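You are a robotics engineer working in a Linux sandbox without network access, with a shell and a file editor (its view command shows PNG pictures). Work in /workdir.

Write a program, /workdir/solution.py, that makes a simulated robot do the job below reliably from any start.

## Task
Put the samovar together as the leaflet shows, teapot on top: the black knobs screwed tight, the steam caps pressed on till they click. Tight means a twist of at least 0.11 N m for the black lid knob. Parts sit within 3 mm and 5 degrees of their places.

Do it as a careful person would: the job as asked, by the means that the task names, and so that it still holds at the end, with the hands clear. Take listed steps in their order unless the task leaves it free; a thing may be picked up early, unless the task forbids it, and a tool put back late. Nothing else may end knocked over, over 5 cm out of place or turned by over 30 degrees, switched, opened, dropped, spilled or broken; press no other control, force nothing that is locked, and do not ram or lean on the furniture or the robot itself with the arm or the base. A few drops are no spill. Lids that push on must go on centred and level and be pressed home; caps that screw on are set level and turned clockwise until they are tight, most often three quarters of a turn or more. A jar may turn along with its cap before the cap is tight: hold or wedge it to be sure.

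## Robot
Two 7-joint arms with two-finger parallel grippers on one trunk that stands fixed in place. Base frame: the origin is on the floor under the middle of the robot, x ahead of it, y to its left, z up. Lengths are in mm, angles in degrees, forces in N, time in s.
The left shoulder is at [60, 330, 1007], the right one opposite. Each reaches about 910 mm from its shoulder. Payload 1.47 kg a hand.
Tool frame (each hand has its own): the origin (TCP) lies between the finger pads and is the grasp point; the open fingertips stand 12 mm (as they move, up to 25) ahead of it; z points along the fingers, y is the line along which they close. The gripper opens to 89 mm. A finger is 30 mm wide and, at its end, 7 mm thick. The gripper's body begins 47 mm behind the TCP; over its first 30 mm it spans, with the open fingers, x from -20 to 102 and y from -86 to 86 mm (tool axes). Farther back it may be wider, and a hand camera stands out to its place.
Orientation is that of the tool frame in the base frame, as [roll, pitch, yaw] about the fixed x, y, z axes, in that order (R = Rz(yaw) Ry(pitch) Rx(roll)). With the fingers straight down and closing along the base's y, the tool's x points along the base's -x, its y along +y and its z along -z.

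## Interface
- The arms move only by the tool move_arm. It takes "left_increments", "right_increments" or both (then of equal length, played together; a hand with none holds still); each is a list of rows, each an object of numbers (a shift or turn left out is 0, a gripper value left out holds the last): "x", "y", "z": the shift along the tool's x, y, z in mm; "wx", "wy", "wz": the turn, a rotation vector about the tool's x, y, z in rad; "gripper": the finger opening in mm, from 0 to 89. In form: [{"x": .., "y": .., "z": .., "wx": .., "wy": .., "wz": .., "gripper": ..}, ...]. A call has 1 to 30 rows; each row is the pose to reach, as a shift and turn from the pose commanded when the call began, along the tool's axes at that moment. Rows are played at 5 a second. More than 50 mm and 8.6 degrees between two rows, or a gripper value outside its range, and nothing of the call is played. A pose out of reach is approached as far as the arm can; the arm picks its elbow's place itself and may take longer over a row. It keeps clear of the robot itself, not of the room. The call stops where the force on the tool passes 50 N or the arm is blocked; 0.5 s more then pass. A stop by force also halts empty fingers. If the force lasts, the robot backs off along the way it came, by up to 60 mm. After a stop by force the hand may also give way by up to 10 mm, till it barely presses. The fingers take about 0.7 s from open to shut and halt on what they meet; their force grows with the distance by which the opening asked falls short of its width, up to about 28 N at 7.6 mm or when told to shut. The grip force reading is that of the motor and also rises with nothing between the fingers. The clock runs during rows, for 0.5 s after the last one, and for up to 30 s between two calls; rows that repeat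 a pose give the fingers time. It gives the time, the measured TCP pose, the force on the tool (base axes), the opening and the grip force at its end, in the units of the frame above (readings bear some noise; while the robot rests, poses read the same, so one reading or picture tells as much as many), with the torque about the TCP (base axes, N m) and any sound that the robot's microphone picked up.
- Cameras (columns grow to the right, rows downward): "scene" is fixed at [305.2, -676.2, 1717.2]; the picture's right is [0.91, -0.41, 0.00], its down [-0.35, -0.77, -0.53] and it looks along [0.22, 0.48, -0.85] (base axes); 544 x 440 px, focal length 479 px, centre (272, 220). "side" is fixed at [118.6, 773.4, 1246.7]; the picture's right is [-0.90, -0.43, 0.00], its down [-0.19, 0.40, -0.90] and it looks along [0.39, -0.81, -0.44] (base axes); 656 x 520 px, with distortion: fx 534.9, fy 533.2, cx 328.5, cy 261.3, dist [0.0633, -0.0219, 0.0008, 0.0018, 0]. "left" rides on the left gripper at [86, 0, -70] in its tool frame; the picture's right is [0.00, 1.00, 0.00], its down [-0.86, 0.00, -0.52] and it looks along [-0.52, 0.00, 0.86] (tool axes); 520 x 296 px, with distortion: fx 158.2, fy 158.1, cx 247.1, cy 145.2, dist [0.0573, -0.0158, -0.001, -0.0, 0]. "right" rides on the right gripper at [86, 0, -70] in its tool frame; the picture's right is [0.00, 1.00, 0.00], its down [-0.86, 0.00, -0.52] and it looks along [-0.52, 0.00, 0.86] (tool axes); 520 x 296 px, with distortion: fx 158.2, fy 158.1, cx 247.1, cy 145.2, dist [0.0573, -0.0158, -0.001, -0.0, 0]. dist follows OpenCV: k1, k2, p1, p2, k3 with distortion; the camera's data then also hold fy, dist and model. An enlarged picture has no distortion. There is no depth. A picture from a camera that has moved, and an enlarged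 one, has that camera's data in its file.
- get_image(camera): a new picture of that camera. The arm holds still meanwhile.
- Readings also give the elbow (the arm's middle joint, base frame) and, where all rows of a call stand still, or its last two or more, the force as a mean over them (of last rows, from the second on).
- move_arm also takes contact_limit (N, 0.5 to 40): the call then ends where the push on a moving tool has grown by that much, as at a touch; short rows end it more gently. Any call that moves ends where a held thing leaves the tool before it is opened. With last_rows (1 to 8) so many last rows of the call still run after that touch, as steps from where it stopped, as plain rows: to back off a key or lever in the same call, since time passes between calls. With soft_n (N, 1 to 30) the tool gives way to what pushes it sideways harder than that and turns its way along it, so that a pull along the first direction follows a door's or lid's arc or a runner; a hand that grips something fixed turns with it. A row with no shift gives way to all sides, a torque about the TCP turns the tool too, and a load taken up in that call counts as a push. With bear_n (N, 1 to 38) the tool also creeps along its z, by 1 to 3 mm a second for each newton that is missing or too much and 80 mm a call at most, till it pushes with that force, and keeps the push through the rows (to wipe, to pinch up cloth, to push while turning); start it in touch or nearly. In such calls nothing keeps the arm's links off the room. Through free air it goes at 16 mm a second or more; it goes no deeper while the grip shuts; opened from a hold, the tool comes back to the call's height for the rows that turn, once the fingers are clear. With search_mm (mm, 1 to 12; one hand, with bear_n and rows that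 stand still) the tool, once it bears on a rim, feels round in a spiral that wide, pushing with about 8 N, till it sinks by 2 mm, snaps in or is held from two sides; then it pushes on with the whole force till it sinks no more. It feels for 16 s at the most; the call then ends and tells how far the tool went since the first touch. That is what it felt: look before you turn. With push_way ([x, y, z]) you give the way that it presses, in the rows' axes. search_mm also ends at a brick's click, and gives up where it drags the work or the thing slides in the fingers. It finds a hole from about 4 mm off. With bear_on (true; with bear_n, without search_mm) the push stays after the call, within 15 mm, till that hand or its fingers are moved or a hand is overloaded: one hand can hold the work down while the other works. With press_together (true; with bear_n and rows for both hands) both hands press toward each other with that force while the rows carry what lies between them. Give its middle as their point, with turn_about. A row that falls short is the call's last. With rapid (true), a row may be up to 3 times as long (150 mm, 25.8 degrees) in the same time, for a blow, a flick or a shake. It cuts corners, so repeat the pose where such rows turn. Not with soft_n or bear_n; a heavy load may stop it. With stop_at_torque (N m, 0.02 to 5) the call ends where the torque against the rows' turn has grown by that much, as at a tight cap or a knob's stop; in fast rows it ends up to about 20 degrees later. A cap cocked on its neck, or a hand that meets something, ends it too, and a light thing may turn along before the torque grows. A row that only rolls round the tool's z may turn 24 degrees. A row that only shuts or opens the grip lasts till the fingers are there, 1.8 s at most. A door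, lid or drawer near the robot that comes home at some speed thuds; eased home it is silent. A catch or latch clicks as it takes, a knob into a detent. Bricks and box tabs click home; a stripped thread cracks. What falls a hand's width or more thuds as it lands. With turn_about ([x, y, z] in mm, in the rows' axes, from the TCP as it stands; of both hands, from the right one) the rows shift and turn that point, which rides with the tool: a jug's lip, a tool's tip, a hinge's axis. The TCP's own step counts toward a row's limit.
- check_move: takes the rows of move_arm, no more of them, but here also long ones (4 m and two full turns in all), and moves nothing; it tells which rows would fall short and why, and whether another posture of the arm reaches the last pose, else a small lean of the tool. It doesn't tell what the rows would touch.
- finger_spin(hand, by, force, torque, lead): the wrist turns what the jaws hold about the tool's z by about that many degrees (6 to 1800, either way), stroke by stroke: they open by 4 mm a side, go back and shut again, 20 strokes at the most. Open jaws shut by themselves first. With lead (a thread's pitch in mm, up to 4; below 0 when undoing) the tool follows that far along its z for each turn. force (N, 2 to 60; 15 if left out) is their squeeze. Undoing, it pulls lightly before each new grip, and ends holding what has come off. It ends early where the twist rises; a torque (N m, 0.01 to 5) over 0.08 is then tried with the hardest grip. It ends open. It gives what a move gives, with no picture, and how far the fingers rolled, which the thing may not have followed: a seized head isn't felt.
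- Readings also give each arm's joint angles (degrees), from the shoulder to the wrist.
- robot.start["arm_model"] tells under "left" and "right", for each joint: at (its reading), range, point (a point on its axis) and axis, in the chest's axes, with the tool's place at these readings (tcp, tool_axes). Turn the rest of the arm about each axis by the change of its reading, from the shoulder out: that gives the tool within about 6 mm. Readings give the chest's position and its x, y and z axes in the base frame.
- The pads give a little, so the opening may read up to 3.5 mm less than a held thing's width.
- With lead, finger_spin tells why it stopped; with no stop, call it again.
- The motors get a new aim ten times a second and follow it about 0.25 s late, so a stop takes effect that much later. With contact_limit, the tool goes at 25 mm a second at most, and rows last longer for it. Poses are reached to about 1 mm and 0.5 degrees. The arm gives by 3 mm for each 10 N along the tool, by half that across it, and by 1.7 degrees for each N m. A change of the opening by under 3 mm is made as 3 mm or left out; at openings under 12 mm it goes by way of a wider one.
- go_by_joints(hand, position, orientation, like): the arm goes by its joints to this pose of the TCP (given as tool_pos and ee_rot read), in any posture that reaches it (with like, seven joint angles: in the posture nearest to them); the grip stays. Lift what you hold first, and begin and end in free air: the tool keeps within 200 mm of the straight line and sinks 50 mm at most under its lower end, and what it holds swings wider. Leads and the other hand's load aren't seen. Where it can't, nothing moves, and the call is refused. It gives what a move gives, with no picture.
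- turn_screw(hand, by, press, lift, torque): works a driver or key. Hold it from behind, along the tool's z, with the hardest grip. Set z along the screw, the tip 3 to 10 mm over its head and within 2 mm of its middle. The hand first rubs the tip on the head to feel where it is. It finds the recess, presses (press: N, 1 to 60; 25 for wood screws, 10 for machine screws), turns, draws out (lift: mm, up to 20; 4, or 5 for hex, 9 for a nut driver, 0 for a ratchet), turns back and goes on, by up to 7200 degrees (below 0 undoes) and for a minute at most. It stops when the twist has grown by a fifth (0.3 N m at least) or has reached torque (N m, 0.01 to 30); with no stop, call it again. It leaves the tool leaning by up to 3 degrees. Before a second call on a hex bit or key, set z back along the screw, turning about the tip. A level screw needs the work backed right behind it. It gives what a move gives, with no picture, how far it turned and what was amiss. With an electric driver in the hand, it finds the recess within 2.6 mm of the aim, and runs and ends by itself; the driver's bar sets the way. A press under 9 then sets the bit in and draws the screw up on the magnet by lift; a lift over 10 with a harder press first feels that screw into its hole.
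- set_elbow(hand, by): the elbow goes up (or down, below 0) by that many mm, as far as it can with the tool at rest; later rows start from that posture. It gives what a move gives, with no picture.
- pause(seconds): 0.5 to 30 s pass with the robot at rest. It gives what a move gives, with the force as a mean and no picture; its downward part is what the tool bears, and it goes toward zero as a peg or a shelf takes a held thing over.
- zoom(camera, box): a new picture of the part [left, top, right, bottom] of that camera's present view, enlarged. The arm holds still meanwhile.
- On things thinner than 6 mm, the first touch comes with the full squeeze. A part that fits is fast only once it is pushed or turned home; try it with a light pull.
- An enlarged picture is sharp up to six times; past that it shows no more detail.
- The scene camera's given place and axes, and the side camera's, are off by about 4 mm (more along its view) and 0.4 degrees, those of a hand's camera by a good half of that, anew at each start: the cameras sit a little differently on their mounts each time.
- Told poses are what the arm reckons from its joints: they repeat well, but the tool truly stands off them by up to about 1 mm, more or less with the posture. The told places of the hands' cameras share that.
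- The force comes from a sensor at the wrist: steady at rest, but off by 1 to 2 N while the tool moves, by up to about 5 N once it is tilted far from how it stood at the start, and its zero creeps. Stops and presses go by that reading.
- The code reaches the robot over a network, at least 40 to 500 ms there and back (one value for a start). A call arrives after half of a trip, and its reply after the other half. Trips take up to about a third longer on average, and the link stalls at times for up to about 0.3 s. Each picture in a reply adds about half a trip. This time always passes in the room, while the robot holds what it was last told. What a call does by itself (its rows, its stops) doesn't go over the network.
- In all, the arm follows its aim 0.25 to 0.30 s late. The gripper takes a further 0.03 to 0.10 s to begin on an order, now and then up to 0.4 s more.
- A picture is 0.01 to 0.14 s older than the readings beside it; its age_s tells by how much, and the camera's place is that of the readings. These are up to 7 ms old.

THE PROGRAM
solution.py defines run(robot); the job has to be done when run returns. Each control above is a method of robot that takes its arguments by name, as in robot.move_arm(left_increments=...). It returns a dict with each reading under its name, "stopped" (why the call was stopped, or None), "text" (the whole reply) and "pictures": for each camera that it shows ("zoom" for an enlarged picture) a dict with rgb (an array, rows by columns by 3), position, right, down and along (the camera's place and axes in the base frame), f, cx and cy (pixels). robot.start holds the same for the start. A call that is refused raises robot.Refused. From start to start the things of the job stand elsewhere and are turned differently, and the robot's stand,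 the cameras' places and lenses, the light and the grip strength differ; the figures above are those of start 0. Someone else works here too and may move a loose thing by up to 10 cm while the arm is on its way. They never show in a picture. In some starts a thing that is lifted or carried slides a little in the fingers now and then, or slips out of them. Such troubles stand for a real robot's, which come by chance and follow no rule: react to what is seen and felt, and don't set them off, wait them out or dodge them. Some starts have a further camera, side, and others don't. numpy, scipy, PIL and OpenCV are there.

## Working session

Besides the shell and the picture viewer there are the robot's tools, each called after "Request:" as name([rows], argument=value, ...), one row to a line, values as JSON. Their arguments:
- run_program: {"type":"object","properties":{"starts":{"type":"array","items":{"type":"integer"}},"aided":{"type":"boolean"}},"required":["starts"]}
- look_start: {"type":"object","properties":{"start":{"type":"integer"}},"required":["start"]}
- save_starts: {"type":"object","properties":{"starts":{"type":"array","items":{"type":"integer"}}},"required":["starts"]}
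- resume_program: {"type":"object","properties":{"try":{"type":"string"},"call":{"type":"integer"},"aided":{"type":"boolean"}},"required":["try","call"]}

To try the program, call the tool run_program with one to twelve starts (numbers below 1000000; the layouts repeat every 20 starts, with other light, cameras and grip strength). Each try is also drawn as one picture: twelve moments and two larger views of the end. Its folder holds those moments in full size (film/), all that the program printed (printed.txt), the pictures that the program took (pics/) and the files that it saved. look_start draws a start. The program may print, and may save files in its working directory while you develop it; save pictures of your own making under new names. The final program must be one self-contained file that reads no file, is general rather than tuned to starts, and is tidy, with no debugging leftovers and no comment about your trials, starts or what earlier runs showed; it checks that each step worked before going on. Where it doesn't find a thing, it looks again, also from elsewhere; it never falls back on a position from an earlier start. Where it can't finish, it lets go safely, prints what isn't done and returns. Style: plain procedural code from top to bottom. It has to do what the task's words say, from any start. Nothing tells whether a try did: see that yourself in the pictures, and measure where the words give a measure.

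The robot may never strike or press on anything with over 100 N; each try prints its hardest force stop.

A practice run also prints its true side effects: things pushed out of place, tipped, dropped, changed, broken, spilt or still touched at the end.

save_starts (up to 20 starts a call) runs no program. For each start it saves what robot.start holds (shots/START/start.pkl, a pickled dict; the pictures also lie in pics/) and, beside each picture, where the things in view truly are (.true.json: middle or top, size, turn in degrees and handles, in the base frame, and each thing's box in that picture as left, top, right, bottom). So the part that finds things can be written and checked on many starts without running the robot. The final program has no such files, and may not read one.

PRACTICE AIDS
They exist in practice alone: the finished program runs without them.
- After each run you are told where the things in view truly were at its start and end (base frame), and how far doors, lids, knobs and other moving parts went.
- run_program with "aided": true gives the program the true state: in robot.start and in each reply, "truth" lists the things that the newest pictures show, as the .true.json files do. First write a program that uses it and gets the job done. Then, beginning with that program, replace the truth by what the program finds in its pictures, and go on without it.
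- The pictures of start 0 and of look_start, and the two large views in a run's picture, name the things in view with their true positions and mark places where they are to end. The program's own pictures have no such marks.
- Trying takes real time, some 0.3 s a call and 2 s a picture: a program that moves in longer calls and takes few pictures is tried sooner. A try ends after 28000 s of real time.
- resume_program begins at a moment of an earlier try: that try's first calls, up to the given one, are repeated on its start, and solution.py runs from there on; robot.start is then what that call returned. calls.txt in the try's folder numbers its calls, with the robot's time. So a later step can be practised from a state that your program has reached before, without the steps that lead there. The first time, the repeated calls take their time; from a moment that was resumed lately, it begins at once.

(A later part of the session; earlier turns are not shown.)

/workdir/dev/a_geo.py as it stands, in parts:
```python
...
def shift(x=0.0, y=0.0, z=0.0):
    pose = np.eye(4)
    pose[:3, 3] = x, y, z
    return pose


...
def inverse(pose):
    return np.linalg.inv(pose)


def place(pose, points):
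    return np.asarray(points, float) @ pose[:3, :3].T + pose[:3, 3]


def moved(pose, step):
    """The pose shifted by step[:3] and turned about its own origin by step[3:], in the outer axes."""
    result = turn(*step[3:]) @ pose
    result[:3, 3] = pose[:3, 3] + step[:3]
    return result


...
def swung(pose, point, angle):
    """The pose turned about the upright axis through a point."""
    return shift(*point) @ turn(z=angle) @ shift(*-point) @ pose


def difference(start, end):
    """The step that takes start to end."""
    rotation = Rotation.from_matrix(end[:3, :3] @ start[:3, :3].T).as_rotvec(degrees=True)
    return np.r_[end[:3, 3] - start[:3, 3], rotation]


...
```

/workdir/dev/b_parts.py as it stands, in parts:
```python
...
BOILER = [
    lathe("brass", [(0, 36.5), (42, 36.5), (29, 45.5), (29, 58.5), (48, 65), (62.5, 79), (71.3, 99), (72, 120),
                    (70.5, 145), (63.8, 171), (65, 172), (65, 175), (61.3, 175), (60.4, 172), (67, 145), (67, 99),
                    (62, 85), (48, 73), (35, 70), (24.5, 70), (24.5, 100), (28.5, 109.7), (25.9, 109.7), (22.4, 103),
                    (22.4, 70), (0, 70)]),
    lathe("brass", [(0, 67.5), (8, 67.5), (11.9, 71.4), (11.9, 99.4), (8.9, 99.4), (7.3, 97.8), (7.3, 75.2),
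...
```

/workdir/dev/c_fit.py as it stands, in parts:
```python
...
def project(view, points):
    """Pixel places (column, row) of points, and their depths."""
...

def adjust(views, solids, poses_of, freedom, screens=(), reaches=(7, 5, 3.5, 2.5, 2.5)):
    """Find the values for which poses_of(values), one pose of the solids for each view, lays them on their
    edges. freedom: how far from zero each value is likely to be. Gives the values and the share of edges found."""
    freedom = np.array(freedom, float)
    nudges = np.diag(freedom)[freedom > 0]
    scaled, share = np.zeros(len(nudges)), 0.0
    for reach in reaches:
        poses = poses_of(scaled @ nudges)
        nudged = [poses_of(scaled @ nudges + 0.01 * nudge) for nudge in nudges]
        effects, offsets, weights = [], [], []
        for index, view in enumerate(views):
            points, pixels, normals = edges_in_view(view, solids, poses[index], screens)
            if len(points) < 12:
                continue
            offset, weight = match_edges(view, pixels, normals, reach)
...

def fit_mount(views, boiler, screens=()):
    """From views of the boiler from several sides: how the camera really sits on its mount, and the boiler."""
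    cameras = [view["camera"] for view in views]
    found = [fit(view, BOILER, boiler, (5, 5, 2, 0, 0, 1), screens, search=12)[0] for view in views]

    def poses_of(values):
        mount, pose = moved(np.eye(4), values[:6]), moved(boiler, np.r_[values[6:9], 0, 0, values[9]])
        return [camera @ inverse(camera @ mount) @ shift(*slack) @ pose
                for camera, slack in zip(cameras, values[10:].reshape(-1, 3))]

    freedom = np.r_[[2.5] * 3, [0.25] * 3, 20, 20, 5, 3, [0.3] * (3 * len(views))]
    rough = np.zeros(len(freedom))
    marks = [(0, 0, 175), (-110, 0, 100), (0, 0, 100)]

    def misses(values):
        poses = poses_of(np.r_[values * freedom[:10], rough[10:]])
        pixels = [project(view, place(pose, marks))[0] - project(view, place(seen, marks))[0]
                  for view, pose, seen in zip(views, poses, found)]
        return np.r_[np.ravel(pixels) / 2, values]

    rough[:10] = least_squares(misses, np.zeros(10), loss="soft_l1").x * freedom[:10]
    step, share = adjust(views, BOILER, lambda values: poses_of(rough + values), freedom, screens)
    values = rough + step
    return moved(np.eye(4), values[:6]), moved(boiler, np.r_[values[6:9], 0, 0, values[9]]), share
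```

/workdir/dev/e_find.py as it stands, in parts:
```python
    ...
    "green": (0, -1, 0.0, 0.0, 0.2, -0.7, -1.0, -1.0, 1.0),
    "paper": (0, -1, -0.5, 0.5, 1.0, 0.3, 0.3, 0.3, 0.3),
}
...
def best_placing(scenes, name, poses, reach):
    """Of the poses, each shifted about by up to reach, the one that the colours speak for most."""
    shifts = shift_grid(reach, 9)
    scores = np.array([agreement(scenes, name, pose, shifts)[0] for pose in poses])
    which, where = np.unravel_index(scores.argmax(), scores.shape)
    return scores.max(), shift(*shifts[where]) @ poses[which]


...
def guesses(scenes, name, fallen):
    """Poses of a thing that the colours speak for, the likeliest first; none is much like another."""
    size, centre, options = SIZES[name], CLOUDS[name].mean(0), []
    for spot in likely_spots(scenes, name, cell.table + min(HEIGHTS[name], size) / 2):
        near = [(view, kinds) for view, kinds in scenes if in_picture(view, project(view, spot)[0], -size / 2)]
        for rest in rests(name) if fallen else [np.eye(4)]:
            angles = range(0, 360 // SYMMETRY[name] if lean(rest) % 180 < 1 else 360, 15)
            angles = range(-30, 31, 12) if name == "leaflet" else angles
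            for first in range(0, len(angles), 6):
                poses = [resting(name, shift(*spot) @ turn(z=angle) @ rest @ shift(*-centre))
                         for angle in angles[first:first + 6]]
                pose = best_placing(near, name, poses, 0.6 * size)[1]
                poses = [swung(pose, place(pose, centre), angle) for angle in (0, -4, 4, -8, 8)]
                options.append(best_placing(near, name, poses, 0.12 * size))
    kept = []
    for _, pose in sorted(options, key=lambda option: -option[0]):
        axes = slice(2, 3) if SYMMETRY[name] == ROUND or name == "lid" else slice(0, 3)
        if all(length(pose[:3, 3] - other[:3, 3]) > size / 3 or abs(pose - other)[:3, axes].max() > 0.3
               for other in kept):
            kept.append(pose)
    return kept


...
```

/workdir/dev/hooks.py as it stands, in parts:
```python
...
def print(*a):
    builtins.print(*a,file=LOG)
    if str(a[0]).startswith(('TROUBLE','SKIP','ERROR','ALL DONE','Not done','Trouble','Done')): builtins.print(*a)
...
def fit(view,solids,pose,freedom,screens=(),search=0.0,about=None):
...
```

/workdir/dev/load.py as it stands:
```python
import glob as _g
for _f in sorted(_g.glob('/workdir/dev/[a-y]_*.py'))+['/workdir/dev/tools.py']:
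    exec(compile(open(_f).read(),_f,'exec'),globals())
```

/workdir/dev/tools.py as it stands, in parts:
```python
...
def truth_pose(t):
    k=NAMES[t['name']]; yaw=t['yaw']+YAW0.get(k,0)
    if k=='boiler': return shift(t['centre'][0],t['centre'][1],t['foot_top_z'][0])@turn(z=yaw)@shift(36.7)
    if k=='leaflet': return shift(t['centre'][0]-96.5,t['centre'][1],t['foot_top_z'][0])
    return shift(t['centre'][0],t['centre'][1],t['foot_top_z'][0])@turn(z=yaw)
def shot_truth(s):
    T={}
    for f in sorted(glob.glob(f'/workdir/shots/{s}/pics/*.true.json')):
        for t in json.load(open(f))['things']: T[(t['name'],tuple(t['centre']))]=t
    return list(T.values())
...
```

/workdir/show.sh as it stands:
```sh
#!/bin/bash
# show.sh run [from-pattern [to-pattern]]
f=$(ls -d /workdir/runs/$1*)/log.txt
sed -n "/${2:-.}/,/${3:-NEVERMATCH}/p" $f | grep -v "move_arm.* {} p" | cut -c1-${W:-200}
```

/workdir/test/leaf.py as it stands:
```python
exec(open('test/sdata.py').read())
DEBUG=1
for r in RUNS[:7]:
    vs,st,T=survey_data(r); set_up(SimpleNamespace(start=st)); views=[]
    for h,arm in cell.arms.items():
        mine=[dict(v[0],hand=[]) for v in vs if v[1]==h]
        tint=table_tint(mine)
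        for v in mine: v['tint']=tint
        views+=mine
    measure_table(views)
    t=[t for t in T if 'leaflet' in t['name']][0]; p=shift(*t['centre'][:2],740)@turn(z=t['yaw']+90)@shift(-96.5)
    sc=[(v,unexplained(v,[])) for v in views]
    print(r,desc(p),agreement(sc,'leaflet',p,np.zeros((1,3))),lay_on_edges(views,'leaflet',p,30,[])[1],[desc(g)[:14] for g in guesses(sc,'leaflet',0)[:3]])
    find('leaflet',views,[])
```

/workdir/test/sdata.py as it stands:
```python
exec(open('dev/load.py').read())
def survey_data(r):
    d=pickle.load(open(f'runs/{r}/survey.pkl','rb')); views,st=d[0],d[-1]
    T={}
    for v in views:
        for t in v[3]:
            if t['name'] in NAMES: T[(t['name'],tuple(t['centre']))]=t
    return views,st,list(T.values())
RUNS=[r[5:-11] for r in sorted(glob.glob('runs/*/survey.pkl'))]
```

```bash
cd /workdir; export OMP_NUM_THREADS=1
cat > /tmp/sub.py <<'E'
def sub(f,a,b,n=1):
    s=open(f).read(); assert s.count(a)>=1,(f,a); open(f,'w').write(s.replace(a,b) if n==0 else s.replace(a,b,n))
def cut(f,a,b,new):
    "replace from a up to (not including) b"
    s=open(f).read(); i=s.index(a); j=s.index(b,i+1) if b else len(s); open(f,'w').write(s[:i]+new+s[j:])
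E
python - <<'E'
exec(open('/tmp/sub.py').read())
sub('dev/e_find.py','"paper": (0, -1, -0.5, 0.5, 1.0, 0.3, 0.3, 0.3, 0.3)','"paper": (0, -4, -2.0, 0.5, 1.0, 0.3, 0.3, 0.3, 0.3)')
sub('dev/e_find.py','range(-30, 31, 12) if','range(-20, 21, 10) if')
sub('dev/e_find.py','''                poses = [swung(pose, place(pose, centre), angle) for angle in (0, -4, 4, -8, 8)]
                options.append(best_placing(near, name, poses, 0.12 * size))
''','''                for reach in (0.15 * size, 8) if size > 100 else (0.12 * size,):
                    poses = [swung(pose, place(pose, centre), angle) for angle in (0, -4, 4, -8, 8)]
                    score, pose = best_placing(near, name, poses, reach)
                options.append((score, pose))
''')
E
python test/leaf.py | cut -c1-200 | awk '!/cand/{n=0} {if(n++<2)print}'
```

```text
017_start1 [647.5 -390.0 740.0 | az 0.0 lean 0.0] (array([161.4]), array([193.])) 0.7567658783714527 ['[645.4 -387.3 ', '[594.7 -289.1 ']
     cand leaflet col 0.76 share 0.72 n 194 [645.3 -390.3 740.0 | az -0.1 lean 0.0]
018_start21 [647.5 -390.0 740.0 | az 0.0 lean 0.0] (array([174.6]), array([209.])) 0.8746050850890174 ['[643.3 -390.0 ', '[611.5 -237.9 ']
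     cand leaflet col 0.73 share 0.87 n 207 [646.6 -387.0 740.0 | az 0.1 lean 0.0]
018_start22 [597.5 -290.0 740.0 | az 0.0 lean 0.0] (array([149.1]), array([213.])) 0.7971550845631267 ['[600.2 -291.8 ', '[569.9 -88.0 7']
     cand leaflet col 0.61 share 0.80 n 219 [595.5 -289.6 740.0 | az -0.1 lean 0.0]
018_start23 [597.5 -390.0 740.0 | az 0.0 lean 0.0] (array([175.3]), array([215.])) 0.7955675133764302 ['[598.2 -390.5 ', '[549.0 -251.8 ']
     cand leaflet col 0.77 share 0.82 n 212 [596.0 -395.1 740.0 | az 0.3 lean 0.0]
018_start24 [634.5 -272.3 740.0 | az -1.0 lean 0.0] (array([158.9]), array([200.])) 0.8600866475078162 ['[638.1 -276.6 ', '[49.2 136.0 74', '[521.8 -144.8 ']
     cand leaflet col 0.68 share 0.32 n 201 [635.7 -277.6 740.0 | az -5.0 lean 0.0]
018_start25 [625.6 -346.1 740.0 | az 3.0 lean 0.0] (array([175.1]), array([239.])) 0.7808482212334482 ['[625.1 -352.8 ', '[636.9 -123.6 ']
     cand leaflet col 0.71 share 0.79 n 238 [625.3 -352.1 740.0 | az 2.6 lean 0.0]
018_start26 [646.5 -288.7 740.0 | az 1.0 lean 0.0] (array([177.4]), array([213.])) 0.6755370835801562 ['[649.2 -285.7 ', '[602.4 -85.1 7']
     cand leaflet col 0.66 share 0.67 n 220 [647.7 -282.5 740.0 | az 1.2 lean 0.0]
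```

```bash
cd /workdir; cat > test/shares.py <<'E'
import sys,re,glob,collections
R=collections.defaultdict(list)
for f in sorted(sum([glob.glob(f'runs/{a}*/log.txt') for a in sys.argv[1:]],[])):
    for l in open(f):
        m=re.match(r'\s+fit(\d+) #\d+ (\w+) (.*) share (\S+)',l)
        if m: R[m[2],m[3]].append((float(m[4]),f.split('/')[1][-7:].split('t')[-1]))
for who in sorted({k[0] for k in R}):
    print(who,'; '.join(k[1]+' '+' '.join('%.2f@%s'%x for x in sorted(v)[:2]) for k,v in R.items() if k[0]==who))
E
python test/shares.py 018; grep -h "shortfall" runs/018*/log.txt | awk '{print $2}' | sort -n | uniq -c | awk '{printf "%s:%s ",$2,$1}'; echo; grep -h -A1 "inspect" runs/018*/log.txt | grep "inspect cap\|inspect knob" | cut -c1-90 | head -12; ./show.sh 018_start24 "STEP 7" "state 7" | cut -c1-190
```

```text
check_hold teapot 0.70@25 0.71@25; pan 0.69@23 0.70@22; tube 0.69@21 0.69@25; basket 0.80@21 0.82@23; lid 0.82@25 0.83@23; knob 0.75@21 0.77@24; cap 0.59@21 0.59@21; plug 0.59@22 0.61@25; crown 0.80@23 0.80@23; strainer 0.85@25 0.86@31; teapot lid 0.81@24 0.83@31
inspect pan 0.67@24 0.73@31; tube 0.84@21 0.88@25; basket 0.84@25 0.87@21; lid 0.83@31 0.85@21; knob 0.81@23 0.85@31; cap 0.69@25 0.72@23; plug 0.67@23 0.68@22; crown 0.92@24 0.92@25; teapot 0.73@24 0.78@31; strainer 0.97@24 0.98@31; teapot lid 0.87@31 0.91@24
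locate teapot 0.21@31 0.77@25; pan 0.68@22 0.73@23; tube 0.69@21 0.75@26; basket 0.92@21 0.92@23; lid 0.87@25 0.90@31; knob 0.07@23 0.36@23; cap 0.14@25 0.72@23; plug 0.58@30 0.66@25; crown 0.89@23 0.89@25; strainer 0.84@25 0.92@31; teapot lid 0.77@27 0.82@31
sight pan 0.59@23 0.64@23; tube 0.82@23 0.82@24; basket 0.74@21 0.78@25; lid 0.52@21 0.54@24; knob 0.51@31 0.56@21; cap 0.30@21 0.52@24; plug 0.35@30 0.37@30; crown 0.75@24 0.78@23; teapot 0.71@25 0.72@25; strainer 0.69@24 0.73@31; teapot lid 0.73@31 0.75@24
-1.7:1 -1.2:3 -0.9:2 -0.8:4 -0.7:2 -0.6:2 -0.5:2 -0.4:2 -0.3:3 -0.2:1 -0.1:5 -0.0:2 0.0:1 0.2:2 0.3:2 0.4:3 0.5:1 0.7:1 0.8:1 1.1:3 1.3:2 1.4:1 1.8:3 1.9:4 2.0:8 2.1:6 2.2:7 2.3:4 2.4:5 2.5:3 2.6:1 2.7:2 3.5:3 3.8:1 3.9:3 4.0:1 4.1:1 6.1:1 9.7:1 26.5:1 27.3:1 27.8:1 28.0:1 28.2:1 28.3:1 28.5:2 28.7:2 30.9:1 31.0:1 80.3:1 80.7:1 81.4:1 81.6:1 81.9:1 82.1:1 82.6:1 
  fit33 #241 inspect knob share 0.88 d[ 1.81 -0.07  0.13 -0.11  0.03 -0.  ] -> [546.6 -10.
  fit40 #324 inspect knob share 0.92 d[ 0.05  0.35 -0.15 -0.16 -0.13  0.  ] -> [546.7 -107
  fit46 #344 inspect cap share 0.74 d[ 0.56 -0.03  0.24  0.06 -0.08  0.  ] -> [594.6 -59.6
  fit48 #274 inspect knob share 0.81 d[ 0.02 -0.18  0.84 -0.23 -0.01  0.  ] -> [493.7 -7.6
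  fit61 #332 inspect cap share 0.72 d[ 0.95 -0.47  1.44 -0.02 -0.15  0.  ] -> [542.6 -55.3
  fit66 #350 inspect cap share 0.74 d[-0.22 -0.1   0.43  0.18 -0.16 -0.  ] -> [446.9 -56.1
  fit34 #225 inspect knob share 0.95 d[ 2.42 -0.2   0.75  0.12 -0.01 -0.  ] -> [547.0 138.
  fit44 #310 inspect knob share 0.91 d[ 0.18  0.06  0.72 -0.17  0.09 -0.  ] -> [546.0 42.1
  fit50 #330 inspect cap share 0.75 d[ 0.82  0.5   0.38  0.14  0.07 -0.  ] -> [593.5 90.0 
  fit55 #352 inspect cap share 0.76 d[-0.28 -0.55  0.84  0.05 -0.12  0.  ] -> [497.9 88.5 
  fit38 #247 inspect knob share 0.92 d[ 0.27 -0.03  0.93  0.11 -0.12 -0.  ] -> [543.9 38.6
  fit44 #343 inspect knob share 0.92 d[-2.79  0.08  0.73 -0.23 -0.19 -0.  ] -> [542.6 -57.
STEP 7 cap left [329.0 434.8 769.9 | az 15.0 lean 8.0] [597.1 89.8 948.1 | az -0.2 lean 8.0] real 969
  fit45 #313 locate cap share 0.82 d[-0.32  0.24 -0.08  0.    0.    0.  ] -> [325.7 434.2 739.9 | az 15.0 lean 0.0]
    #315 t589 move_arm left n2 {'contact_limit': 3} p[329.1, 434.6, 769.7] F[-0.2, 0.1, 0.0] T[0.0, -0.03, 0.01] o32.4 g0.0  
  fit46 #318 check_hold cap share 0.68 d[-0.11 -0.09  0.09  0.1  -0.18  0.05] -> [325.7 434.1 770.2 | az 15.0 lean 0.1]
  fit47 #321 sight cap share 0.52 d[-1.34 -0.52  0.4   0.    0.    0.25] -> [544.7 89.5 923.1 | az 0.2 lean 0.0]
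  fit48 #322 check_hold cap share 0.74 d[0.41 0.03 0.38 0.01 0.03 0.01] -> [593.8 89.0 942.3 | az -0.3 lean 0.1]
    #324 t603 move_arm left n3 {'contact_limit': 4} p[596.5, 89.8, 949.8] F[-0.1, -0.8, 0.7] T[0.13, -0.03, -0.01] o16.0 g27.9 stopped in row 3 (left hand): touch 
  fit49 #325 check_hold cap share 0.70 d[-0.08 -0.06 -0.09 -0.16 -0.11 -0.14] -> [593.1 89.6 920.4 | az 0.0 lean 0.2]
   shortfall 1.8 (0, 0) 4
    #326 t606 move_arm left n8 {'contact_limit': 24} p[596.8, 89.9, 948.3] F[-1.5, -0.1, 14.5] T[0.1, 0.13, -0.01] o16.0 g28.0  {'heard': 'snap'}
   heard snap
  fit50 #330 inspect cap share 0.75 d[ 0.82  0.5   0.38  0.14  0.07 -0.  ] -> [593.5 90.0 919.0 | az 0.0 lean 0.2]
     truth lid [546.0, 90.0, 923.0] yaw 90.0 tilt 0 [908.0, 938.0]
     truth cap [594.0, 90.0, 927.0] yaw 121.0 tilt 0 [919.0, 934.0]
     truth cap [341.0, 145.0, 748.0] yaw 19.0 tilt 0 [740.0, 755.0]
  == state 7 at call 330
```

```bash
cd /workdir; for r in runs/018*; do echo $r $(grep -h "truth lid" $r/log.txt | sed 's/.*yaw \([-0-9.]*\) .*/\1/'); done; ./show.sh 018_start31 "STEP 6" "state 6" | grep -v "stop_at\|turned" | tail -22 | cut -c1-170
```

```text
runs/018_start20
runs/018_start21 74.0 74.0 74.0 90.0 87.0 90.0 90.0
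runs/018_start22 17.0
runs/018_start23 -88.0 -88.0 -88.0 -88.0 90.0 90.0 90.0 91.0
runs/018_start24 93.0 93.0 93.0 93.0 90.0 86.0 90.0 90.0 91.0 91.0 91.0 91.0 91.0
runs/018_start25 -115.0 -115.0 -115.0 -115.0 -90.0 -90.0 -94.0 -93.0 -93.0 -93.0
runs/018_start26 1.0 1.0 1.0
runs/018_start27 158.0 158.0 158.0 158.0 158.0 158.0
runs/018_start29 -93.0
runs/018_start30
runs/018_start31 115.0 115.0 115.0 115.0 90.0 88.0 90.0 90.0 90.0 90.0 90.0 90.0 90.0
runs/018_start33 -79.0
STEP 6 knob right [395.1 193.3 776.4 | az -54.0 lean 0.0] [444.0 -112.5 954.7 | az -90.6 lean 0.0] real 779
  fit41 #253 locate knob share 0.89 d[ 0.52  0.14 -0.28  0.    0.    0.  ] -> [391.5 199.1 739.7 | az -54.0 lean 0.0]
    #255 t559 move_arm right n2 {'contact_limit': 3} p[395.1, 192.7, 776.5] F[-0.4, 0.0, -0.1] T[-0.01, -0.06, 0.03] o39.3 g0.1  {'head pan, tilt': [0.0, 58.9]}
  fit42 #258 check_hold knob share 0.82 d[-0.47  0.73 -0.38  0.05  0.11 -0.  ] -> [391.0 199.5 768.9 | az -54.0 lean 0.1]
  fit43 #261 sight knob share 0.78 d[-0.13  0.24 -0.16  0.    0.   -1.79] -> [444.4 -57.2 922.7 | az -1.8 lean 0.0]
  fit44 #262 check_hold knob share 0.78 d[-0.01 -0.3   0.3   0.05  0.07  0.  ] -> [443.3 -105.3 944.8 | az -90.6 lean 0.1]
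    #264 t574 move_arm right n3 {'contact_limit': 4} p[442.6, -112.7, 958.8] F[0.1, 0.1, -0.6] T[0.09, -0.05, 0.02] o22.8 g28.2 stopped in row 3 (right hand): touch {'hea
   shortfall 3.5 (0, 0) 4
  fit45 #324 sight knob share 0.68 d[ 1.81  0.16 -0.34  0.    0.   -1.89] -> [446.2 -57.1 922.5 | az -1.9 lean 0.0]
    #326 t712 move_arm right n3 {'contact_limit': 10} p[448.9, -112.6, 955.8] F[-4.12, -3.11, 1.56] T[0.0, -0.05, 0.15] o22.4 g27.9  {'head pan, tilt': [0.0, 58.9]}
  fit46 #328 sight knob share 0.68 d[ 0.21  0.03 -0.15  0.    0.   -0.38] -> [446.4 -57.0 922.7 | az -0.4 lean 0.0]
  fit47 #331 inspect knob share 0.95 d[ 0.23  0.17  0.39 -0.03 -0.06  0.  ] -> [446.3 -104.9 918.6 | az -90.4 lean 0.1]
     truth lid [446.0, -57.0, 923.0] yaw 90.0 tilt 0 [908.0, 938.0]
     truth knob [447.0, -9.0, 933.0] yaw 8.0 tilt 0 [919.0, 946.0]
     truth knob [446.0, -105.0, 933.0] yaw -81.0 tilt 0 [919.0, 946.0]
  == state 6 at call 331
```

```bash
cd /workdir; ./show.sh 018_start25 "STEP 6" "state 7" | grep -v "stop_at\|turned\|check_hold\|shortf" | tail -22 | cut -c1-150;  ./show.sh 018_start24 "STEP 5" "state 5" | grep -v "stop_at\|turned\|check_hold\|shortf" | tail -9 | cut -c1-150
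```

```text
  fit39 #250 locate knob share 0.95 d[0.57 0.66 0.01 0.   0.   0.  ] -> [425.6 410.7 740.0 | az -79.0 lean 0.0]
    #252 t494 move_arm left n2 {'contact_limit': 3} p[426.6, 406.2, 779.0] F[-0.3, 0.2, -0.1] T[-0.04, -0.05, -0.01] o39.3 g0.0  
  fit41 #258 sight knob share 0.78 d[ 0.52 -0.11  0.32  0.    0.   -0.02] -> [544.0 -9.5 922.9 | az -0.0 lean 0.0]
    #261 t509 move_arm left n3 {'contact_limit': 4} p[543.5, -62.3, 961.1] F[0.2, 0.3, 0.6] T[-0.06, -0.01, 0.0] o22.9 g27.9 stopped in row 3 (left ha
  fit43 #339 sight knob share 0.62 d[ 2.12 -0.15  0.43  0.    0.   -0.59] -> [546.1 -9.7 923.0 | az -0.6 lean 0.0]
  fit44 #343 inspect knob share 0.92 d[-2.79  0.08  0.73 -0.23 -0.19 -0.  ] -> [542.6 -57.6 919.2 | az -90.8 lean 0.3]
     truth lid [546.0, -10.0, 923.0] yaw -94.0 tilt 0 [908.0, 938.0]
     truth knob [549.0, 38.0, 933.0] yaw 16.0 tilt 0 [919.0, 946.0]
     truth knob [542.0, -58.0, 933.0] yaw -85.0 tilt 0 [919.0, 946.0]
  == state 6 at call 343
STEP 7 cap right [311.2 275.5 769.9 | az 54.0 lean 8.0] [591.0 -10.3 948.0 | az -0.8 lean 8.0] real 1093
  fit45 #348 locate cap share 0.73 d[-0.07 -0.18  0.09  0.    0.    0.  ] -> [312.9 277.8 740.1 | az 54.0 lean 0.0]
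    #350 t687 move_arm right n2 {'contact_limit': 3} p[311.1, 274.7, 770.1] F[-0.2, 0.1, 0.0] T[-0.02, -0.01, -0.04] o32.0 g0.0  
  fit47 #356 sight cap share 0.71 d[-0.35  0.47  0.8   0.    0.   -2.15] -> [545.7 -9.2 923.4 | az -2.2 lean 0.0]
    #359 t701 move_arm right n3 {'contact_limit': 4} p[589.1, -11.7, 948.8] F[0.5, -0.1, -1.1] T[0.02, 0.02, -0.05] o16.1 g28.0 stopped in row 3 (righ
    #361 t703 move_arm right n7 {'contact_limit': 24} p[590.3, -11.6, 948.3] F[-7.3, -2.1, 13.0] T[-0.15, 0.14, -0.05] o16.1 g27.4  
   heard snap
  fit50 #365 inspect cap share 0.69 d[-0.1   0.14  1.21 -0.21 -0.04  0.  ] -> [593.6 -11.6 920.1 | az -3.0 lean 0.2]
     truth lid [546.0, -9.0, 923.0] yaw -93.0 tilt 0 [908.0, 938.0]
     truth cap [594.0, -12.0, 927.0] yaw -4.0 tilt 0 [919.0, 934.0]
     truth cap [304.0, 385.0, 748.0] yaw 11.0 tilt 0 [740.0, 755.0]
  == state 7 at call 365
    #157 t288 move_arm left n2 {'contact_limit': 3} p[579.1, 406.5, 776.5] F[-0.1, -0.8, 0.2] T[0.12, -0.04, 0.0] o39.2 g0.0  
  fit31 #162 sight knob share 0.76 d[-0.17 -0.36  0.16  0.    0.   -0.04] -> [546.3 90.3 922.9 | az -0.0 lean 0.0]
    #165 t297 move_arm left n3 {'contact_limit': 4} p[546.6, 145.5, 958.5] F[-0.1, -0.9, 0.2] T[0.11, 0.05, -0.01] o22.8 g28.1 stopped in row 3 (left 
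  fit33 #221 sight knob share 0.62 d[-2.16  0.04  0.19  0.    0.   -0.83] -> [544.1 90.4 922.9 | az -0.8 lean 0.0]
  fit34 #225 inspect knob share 0.95 d[ 2.42 -0.2   0.75  0.12 -0.01 -0.  ] -> [547.0 138.2 919.1 | az 89.4 lean 0.1]
     truth lid [544.0, 90.0, 923.0] yaw 86.0 tilt 0 [908.0, 938.0]
     truth knob [547.0, 138.0, 933.0] yaw 96.0 tilt 0 [919.0, 946.0]
     truth knob [297.0, -82.0, 753.0] yaw -18.0 tilt 0 [740.0, 767.0]
  == state 5 at call 225
```

```bash
cd /workdir; ls runs/018_start24 | grep -v "^fit\|^state" | head; for r in 018_start24 018_start31 018_start25 018_start23; do echo $r; grep -h "calibrated" runs/$r/log.txt | tail -1; grep -h "truth" runs/$r/log.txt | awk '{k=$2; if($3=="lid")k=k $3; a[k]=$0} END{for(k in a)print a[k]}' | grep -v "knob\|cap" | cut -c11-90; done; tail -5 runs/018_start24/printed.txt | cut -c1-300
```

```text
calls.txt
film
film.png
joints.pkl
log.txt
pics
printed.txt
solution.py
survey.pkl
views.pkl
018_start24
calibrated left [ 0.86 -1.2  -3.48 -0.26 -0.14  0.03] [545.0 90.4 740.1 | az 0.0 lean 0.0]
 crown [545.0, 89.0, 963.0] yaw 1.0 tilt 0 [938.0, 988.0]
 pan [545.0, 56.0, 762.0] yaw -90.0 tilt 0 [753.0, 772.0]
 teapot lid [545.0, 88.0, 1055.0] yaw 16.0 tilt 0 [1040.0, 1070.0]
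 basket [546.0, 90.0, 911.0] yaw -15.0 tilt 0 [855.0, 967.0]
 strainer [545.0, 89.0, 1025.0] yaw 76.0 tilt 0 [1003.0, 1047.0]
 lid [545.0, 89.0, 923.0] yaw 91.0 tilt 0 [908.0, 938.0]
 tube [546.0, 90.0, 882.0] yaw 0.0 tilt 0 [810.0, 955.0]
 teapot [545.0, 90.0, 1006.0] yaw -90.0 tilt 0 [974.0, 1037.0]
 plug [437.0, 90.0, 845.0] yaw 89.0 tilt 0 [816.0, 874.0]
018_start31
calibrated left [ 0.86  0.44 -3.97  0.04  0.18  0.12] [445.1 -60.0 739.8 | az -0.0 lean 0.0]
 crown [447.0, -58.0, 963.0] yaw 0.0 tilt 0 [938.0, 988.0]
 pan [446.0, -92.0, 762.0] yaw -90.0 tilt 0 [753.0, 772.0]
 teapot lid [447.0, -57.0, 1055.0] yaw -102.0 tilt 0 [1040.0, 1070.0]
 basket [444.0, -57.0, 911.0] yaw 0.0 tilt 0 [855.0, 967.0]
 strainer [447.0, -57.0, 1025.0] yaw 45.0 tilt 0 [1003.0, 1047.0]
 lid [447.0, -58.0, 923.0] yaw 90.0 tilt 0 [908.0, 938.0]
 tube [445.0, -58.0, 882.0] yaw 0.0 tilt 0 [810.0, 955.0]
 teapot [447.0, -57.0, 1006.0] yaw -90.0 tilt 0 [974.0, 1037.0]
 plug [337.0, -60.0, 845.0] yaw 88.0 tilt 0 [816.0, 874.0]
018_start25
calibrated left [ 0.68  0.87 -2.51  0.28  0.   -0.28] [545.2 -9.9 740.2 | az -0.1 lean 0.0]
 crown [546.0, -10.0, 963.0] yaw 161.0 tilt 0 [938.0, 988.0]
 pan [545.0, -44.0, 762.0] yaw -90.0 tilt 0 [753.0, 772.0]
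 basket [545.0, -9.0, 911.0] yaw 14.0 tilt 0 [855.0, 967.0]
 lid [545.0, -9.0, 923.0] yaw -93.0 tilt 0 [908.0, 938.0]
 tube [545.0, -10.0, 882.0] yaw -60.0 tilt 0 [810.0, 955.0]
 teapot [544.0, -9.0, 1033.0] yaw -90.0 tilt 0 [1001.0, 1064.0]
 plug [437.0, -10.0, 845.0] yaw 89.0 tilt 0 [816.0, 874.0]
018_start23
calibrated left [-2.17  2.53  5.23  0.18 -0.12 -0.08] [494.5 -60.3 739.3 | az 0.1 lean 0.0]
 crown [460.0, -55.0, 1005.0] yaw 0.0 tilt 0 [980.0, 1030.0]
 pan [496.0, -93.0, 762.0] yaw -89.0 tilt 0 [753.0, 772.0]
 basket [496.0, -56.0, 911.0] yaw 105.0 tilt 0 [855.0, 967.0]
 lid [495.0, -55.0, 923.0] yaw 91.0 tilt 0 [908.0, 938.0]
 tube [496.0, -55.0, 882.0] yaw 0.0 tilt 0 [810.0, 955.0]
 plug [387.0, -60.0, 845.0] yaw -90.0 tilt 0 [816.0, 874.0]
ALL DONE real 1278
```

```bash
cd /workdir; ./show.sh 018_start23 "STEP 1 " "state 4" | grep -v "stop_at\|turned\|check_hold\|locate\|limit': 3" | cut -c1-150 | head -40
```

```text
STEP 1 pan right [484.1 -336.7 769.0 | az -10.0 lean 12.0] [495.3 -263.4 768.3 | az 90.1 lean 12.0] real 167
    #84 t164 move_arm right n3 {'contact_limit': 2} p[495.2, -263.0, 769.4] F[-0.1, 0.0, 0.4] T[-0.05, -0.05, 0.0] o50.8 g27.5 stopped in row 3 (right
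STEP 1 pan right [494.8 -332.1 767.1 | az 89.9 lean 62.0] [495.2 -158.4 780.3 | az 90.1 lean 62.0] real 195
  fit11 #95 sight pan share 0.67 d[-0.42 -0.17  1.36  0.    0.    0.  ] -> [494.7 -112.3 762.6 | az 0.0 lean 0.0]
    #98 t180 move_arm right n12 {'contact_limit': 4} p[494.9, -239.4, 780.9] F[0.3, 0.8, -1.8] T[0.03, 0.0, 0.06] o16.8 g27.7 stopped in row 2 (right 
   shortfall 81.6 (0, 0) 4
  fit14 #101 sight pan share 0.71 d[-0.17  0.14  1.36  0.    0.    0.  ] -> [494.5 -112.2 762.6 | az 0.0 lean 0.0]
    #104 t186 move_arm right n12 {'contact_limit': 4} p[495.6, -240.3, 780.7] F[0.1, 0.9, -1.7] T[0.02, -0.01, 0.04] o16.8 g27.9 stopped in row 2 (rig
   shortfall 82.6 (0, 0) 4
  fit17 #107 sight pan share 0.67 d[0.14 0.03 1.3  0.   0.   0.  ] -> [494.6 -112.2 762.6 | az 0.0 lean 0.0]
    #110 t191 move_arm right n12 {'contact_limit': 4} p[495.9, -238.0, 779.7] F[-0.3, 0.7, -1.8] T[0.05, -0.04, -0.03] o16.8 g28.1 stopped in row 3 (r
   shortfall 80.3 (1, 0) 4
  fit20 #113 sight pan share 0.64 d[0.62 1.17 1.55 0.   0.   0.  ] -> [495.3 -111.0 762.8 | az 0.0 lean 0.0]
    #116 t196 move_arm right n12 {'contact_limit': 4} p[494.7, -238.5, 780.7] F[0.2, 0.8, -1.6] T[0.01, 0.0, 0.04] o16.8 g27.9 stopped in row 2 (right
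   shortfall 82.1 (-1, 0) 4
  fit23 #119 sight pan share 0.59 d[-0.04  0.77  1.16  0.    0.    0.  ] -> [495.2 -110.2 762.4 | az 0.0 lean 0.0]
    #122 t205 move_arm right n12 {'contact_limit': 4} p[495.4, -158.6, 781.2] F[0.1, 0.7, -1.8] T[0.06, -0.02, 0.03] o16.8 g28.0 stopped in row 12 (ri
   shortfall 2.7 (0, 1) 4
    #124 t206 move_arm right n2 {'contact_limit': 8} p[496.3, -156.9, 781.5] F[0.0, 0.6, -1.8] T[0.06, -0.02, 0.03] o16.8 g27.7 stopped in row 2 (righ
   shortfall 1.1 (0, 1) 8
  fit26 #127 inspect pan share 0.80 d[ 0.54 -1.31 -0.46  0.47 -0.03  0.64] -> [495.7 -92.9 753.2 | az -89.2 lean 0.5]
     truth pan [496.0, -93.0, 762.0] yaw -89.0 tilt 0 [753.0, 772.0]
     truth lid [356.0, 197.0, 755.0] yaw -88.0 tilt 0 [740.0, 770.0]
  == state 1 at call 127
STEP 2 tube left [524.0 389.3 879.5 | az -17.0 lean 8.0] [494.0 -57.2 948.8 | az 0.1 lean 8.0] real 273
  fit29 #140 sight tube share 0.82 d[-0.02  2.13  1.18  0.    0.    0.  ] -> [495.1 -55.1 880.4 | az 0.0 lean 0.0]
    #143 t245 move_arm left n15 {'contact_limit': 4} p[493.5, -55.6, 950.1] F[0.0, -0.2, 0.6] T[0.08, -0.03, 0.01] o44.0 g27.9 stopped in row 15 (left
   shortfall -0.5 (0, 0) 4
  fit31 #146 inspect tube share 0.93 d[ 1.28 -0.61 -0.47  0.04 -0.59 -0.  ] -> [496.4 -55.7 810.0 | az 0.1 lean 0.6]
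     truth tube [496.0, -55.0, 882.0] yaw 0.0 tilt 0 [810.0, 955.0]
     truth lid [356.0, 197.0, 755.0] yaw -88.0 tilt 0 [740.0, 770.0]
  == state 2 at call 146
STEP 3 basket left [668.5 136.9 869.2 | az -80.0 lean 8.0] [494.3 -53.6 984.6 | az -44.9 lean 8.0] real 321
  fit34 #156 sight basket share 0.80 d[-0.88 -0.12  0.31  0.    0.    0.  ] -> [495.5 -55.8 955.8 | az 0.0 lean 0.0]
    #159 t272 move_arm left n14 {'contact_limit': 4} p[494.2, -54.5, 984.2] F[0.0, -0.6, 1.0] T[0.12, 0.0, 0.02] o42.8 g27.6 stopped in row 14 (left h
   shortfall -0.5 (0, 0) 4
  fit36 #162 inspect basket share 0.87 d[ 0.62 -0.33 -0.32 -0.04 -0.09 -0.  ] -> [496.1 -56.2 855.4 | az -44.9 lean 0.1]
     truth basket [496.0, -56.0, 911.0] yaw 105.0 tilt 0 [855.0, 967.0]
     truth lid [356.0, 197.0, 755.0] yaw -88.0 tilt 0 [740.0, 770.0]
  == state 3 at call 162
```

```bash
cd /workdir; export OMP_NUM_THREADS=1
python - <<'E'
exec(open('/tmp/sub.py').read())
cut('dev/c_fit.py','def fit_mount(',None,'''def best_fit(view, solids, poses, *arguments):
    """The best of the fits from several first guesses."""
    return max((fit(view, solids, pose, *arguments) for pose in poses), key=lambda result: result[1])


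def fit_mount(views, boiler):
    """From views of the boiler from several sides: how the camera really sits on its mount, and the boiler."""
    def poses_of(values):
        mount, pose = moved(np.eye(4), values[:6]), moved(boiler, np.r_[values[6:9], 0, 0, values[9]])
        return [view["camera"] @ inverse(view["camera"] @ mount) @ shift(*slack) @ pose
                for view, slack in zip(views, values[10:].reshape(-1, 3))]

    def misses(scaled):
        pixels = [project(view, place(pose, marks))[0] - project(view, place(seen, marks))[0]
                  for view, pose, seen in zip(views, poses_of(np.r_[scaled * freedom[:10], no_slack]), found)]
        return np.r_[np.ravel(pixels) / 2, scaled]

    marks, no_slack = [(0, 0, 175), (-110, 0, 100), (0, 0, 100)], np.zeros(3 * len(views))
    freedom = np.r_[2.5, 2.5, 5, [0.25] * 3, 20, 20, 0.7, 3, no_slack + 0.3]
    results, values = [], np.zeros(len(freedom))
    for _ in range(3):
        found = [fit(view, BOILER, pose, (5, 5, 5, 0, 0, 1), search=12)[0]
                 for view, pose in zip(views, poses_of(values))]
        rough = np.r_[least_squares(misses, np.zeros(10), loss="soft_l1").x * freedom[:10], no_slack]
        values, share = adjust(views, BOILER, poses_of, freedom, first=rough)
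        results.append((share, values))
    share, values = max(results, key=lambda result: result[0])
    return moved(np.eye(4), values[:6]), moved(boiler, np.r_[values[6:9], 0, 0, values[9]]), share
''')
sub('dev/c_fit.py','def adjust(views, solids, poses_of, freedom, screens=(), reaches=(7, 5, 3.5, 2.5, 2.5)):','def adjust(views, solids, poses_of, freedom, screens=(), first=0.0):')
sub('dev/c_fit.py','''    scaled, share = np.zeros(len(nudges)), 0.0
    for reach in reaches:''','''    scaled, share = (first / freedom.clip(1e-9))[freedom > 0], 0.0
    for reach in (7, 5, 3.5, 2.5, 2.5):''')
E
cat > test/cal.py <<'E'
exec(open('dev/load.py').read())
for r in sys.argv[1:]:
    r=r.split('/')[-1]
    if not os.path.exists(f'runs/{r}/views.pkl'): continue
    V=pickle.load(open(f'runs/{r}/views.pkl','rb')); s=int(r.split('start')[1])%20
    b=[truth_pose(t) for t in shot_truth(s) if 'boiler' in t['name']][0]; b[:2,3]=np.round((b[:2,3]-(45,40))/50)*50+(45,40)
    for v in V:
        if v[1]=='mount':
            print(r[4:],len(v[3]),'old',difference(np.eye(4),v[4]).round(1),end=' ')
            for off in ((4,-3,0,0,0,4),):
                t=time.time(); m,p,sh=fit_mount(v[3],moved(b,np.array(off))); print('%.2f'%sh,difference(np.eye(4),m).round(1),difference(b,p)[[0,1,2,5]].round(1),'%.0fs'%(time.time()-t),end=' | ')
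            print(flush=True)
E
(python test/cal.py runs/018_start2[1-6] > /tmp/a.txt 2>&1 & python test/cal.py runs/018_start2[79] runs/018_start3* runs/016_start[38] > /tmp/b.txt 2>&1; wait); cat /tmp/a.txt /tmp/b.txt | cut -c1-200
```

```text
start21 7 old [-0.9 -0.   2.7  0.2  0.   0.1] 0.79 [-0.9 -0.1  2.8  0.2  0.   0.1] [ 0.3 -0.3  0.5  0. ] 11s | 
start21 7 old [ 0.4  0.4  3.   0.2 -0.1  0.2] 0.78 [ 0.4  0.3  3.2  0.2 -0.1  0.2] [-0.1  1.3  0.8  0.2] 12s | 
start22 7 old [-3.1 -0.5  0.2  0.   0.1 -0.2] 0.75 [-3.  -0.5  0.3  0.   0.1 -0.2] [-0.8 -0.4  0.3  0.2] 11s | 
start22 7 old [-3.1  0.8  0.6 -0.1 -0.5  0.2] 0.81 [-3.1  0.7  0.6 -0.1 -0.5  0.2] [ 0.8  0.9  0.5 -0.5] 11s | 
start23 7 old [-1.  -0.8 -0.2  0.1 -0.1  0.3] 0.77 [-1.  -0.8 -0.1  0.1 -0.1  0.3] [-0.7  1.2  0.6 -0.1] 11s | 
start23 7 old [ 2.5 -0.8  5.6 -0.1 -0.1 -0.2] 0.80 [ 2.5 -0.8  5.5 -0.1 -0.1 -0.2] [-0.5 -0.3 -0.6  0.1] 12s | 
start24 7 old [-0.7 -3.  -0.7 -0.2  0.2  0.1] 0.82 [-0.7 -2.9 -0.7 -0.2  0.2  0.1] [0.  0.1 0.  0.1] 11s | 
start24 7 old [-1.2  1.1 -3.4 -0.1  0.2  0.2] 0.81 [-1.2  1.  -3.4 -0.1  0.2  0.1] [-0.   0.4  0.   0. ] 11s | 
start25 7 old [-1.4 -0.7  0.9 -0.   0.   0.1] 0.75 [-1.4 -0.6  0.8 -0.   0.   0.1] [ 0.1  0.3 -0.7 -0.1] 11s | 
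start25 7 old [ 0.9  0.7 -2.5  0.  -0.1 -0.4] 0.73 [ 0.8  0.7 -2.5  0.  -0.1 -0.3] [0.2 0.  0.2 4.1] 11s | 
start26 7 old [ 1.  -0.6  3.2 -0.1  0.1  0. ] 0.82 [ 1.  -0.6  3.2 -0.1  0.1  0. ] [ 0.   0.8  0.2 -0.2] 11s | 
start26 7 old [ 0.1 -0.6  3.2  0.2 -0.   0. ] 0.82 [ 0.  -0.6  3.1  0.2 -0.   0. ] [ 0.8  1.5 -0.6  0.1] 11s | 
start27 7 old [ 0.3 -2.4  5.  -0.2 -0.1  0.3] 0.80 [ 0.3 -2.4  5.  -0.2 -0.1  0.2] [-0.2  0.4  0.3  0. ] 11s | 
start27 7 old [-1.5 -0.9  2.9  0.2 -0.   0.2] 0.83 [-1.6 -0.9  2.8  0.2  0.   0.2] [ 0.2  0.3 -0.4 -0. ] 12s | 
start29 7 old [-1.1 -2.6  5.   0.1  0.1  0.1] 0.76 [-1.1 -2.6  5.1  0.1  0.1  0.1] [0.2 0.2 0.1 0.2] 11s | 
start29 5 old [ 1.   2.   5.5  0.  -0.   0.1] 0.82 [ 1.   1.9  5.6  0.  -0.   0.1] [-0.1  0.5 -0.   0.1] 8s | 
start30 7 old [ 1.4 -1.9  2.  -0.   0.2  0.1] 0.80 [ 1.3 -1.9  1.9 -0.   0.2  0.1] [-0.3  0.6 -0.1  0.1] 11s | 
start30 7 old [-0.  -2.4  4.8 -0.3 -0.   0.3] 0.80 [-0.6 -2.5  7.9 -0.2  0.2  0.2] [ 0.3  0.3  0.1 -0. ] 12s | 
start31 7 old [-2.  -0.6  5.1  0.1 -0.2 -0.3] 0.81 [-1.9 -0.6  5.1  0.1 -0.2 -0.3] [0.  0.2 0.1 0.1] 11s | 
start31 7 old [ 0.4  1.3 -3.8  0.2 -0.1  0.1] 0.83 [ 0.4  1.3 -3.9  0.2 -0.1  0.1] [ 0.1 -0.  -0.1 -0. ] 11s | 
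start33 7 old [ 0.6  1.   1.8 -0.1  0.1 -0. ] 0.81 [ 0.6  1.   1.9 -0.1  0.1 -0. ] [ 0.3  0.3  0.4 -0.1] 11s | 
start33 7 old [-0.2  0.3 -0.4  0.2 -0.   0.1] 0.79 [-0.2  0.2 -0.3  0.2 -0.   0.1] [-0.   0.4  0.2  0. ] 11s | 
start3 7 old [ 2.9  0.2  3.4 -0.2  0.1  0.1] 0.82 [ 2.8  0.2  3.4 -0.2  0.1  0.1] [-0.8  0.5  0.2  0.1] 11s | 
start3 7 old [ 1.4 -2.5 -0.2  0.2  0.2 -0.2] 0.71 [ 1.4 -2.5 -0.2  0.2  0.2 -0.2] [-0.   0.2  0.3  4.2] 12s | 
start8 7 old [ 2.4 -1.6 -1.1  0.2 -0.1 -0.2] 0.79 [ 2.4 -1.6 -1.1  0.2 -0.1 -0.2] [-0.2  0.3 -0.   0. ] 11s | 
start8 7 old [-1.   0.   3.4  0.3  0.  -0.1] 0.82 [-1.   0.   3.4  0.3  0.  -0.1] [0.  0.4 0.  0. ] 12s | 
```

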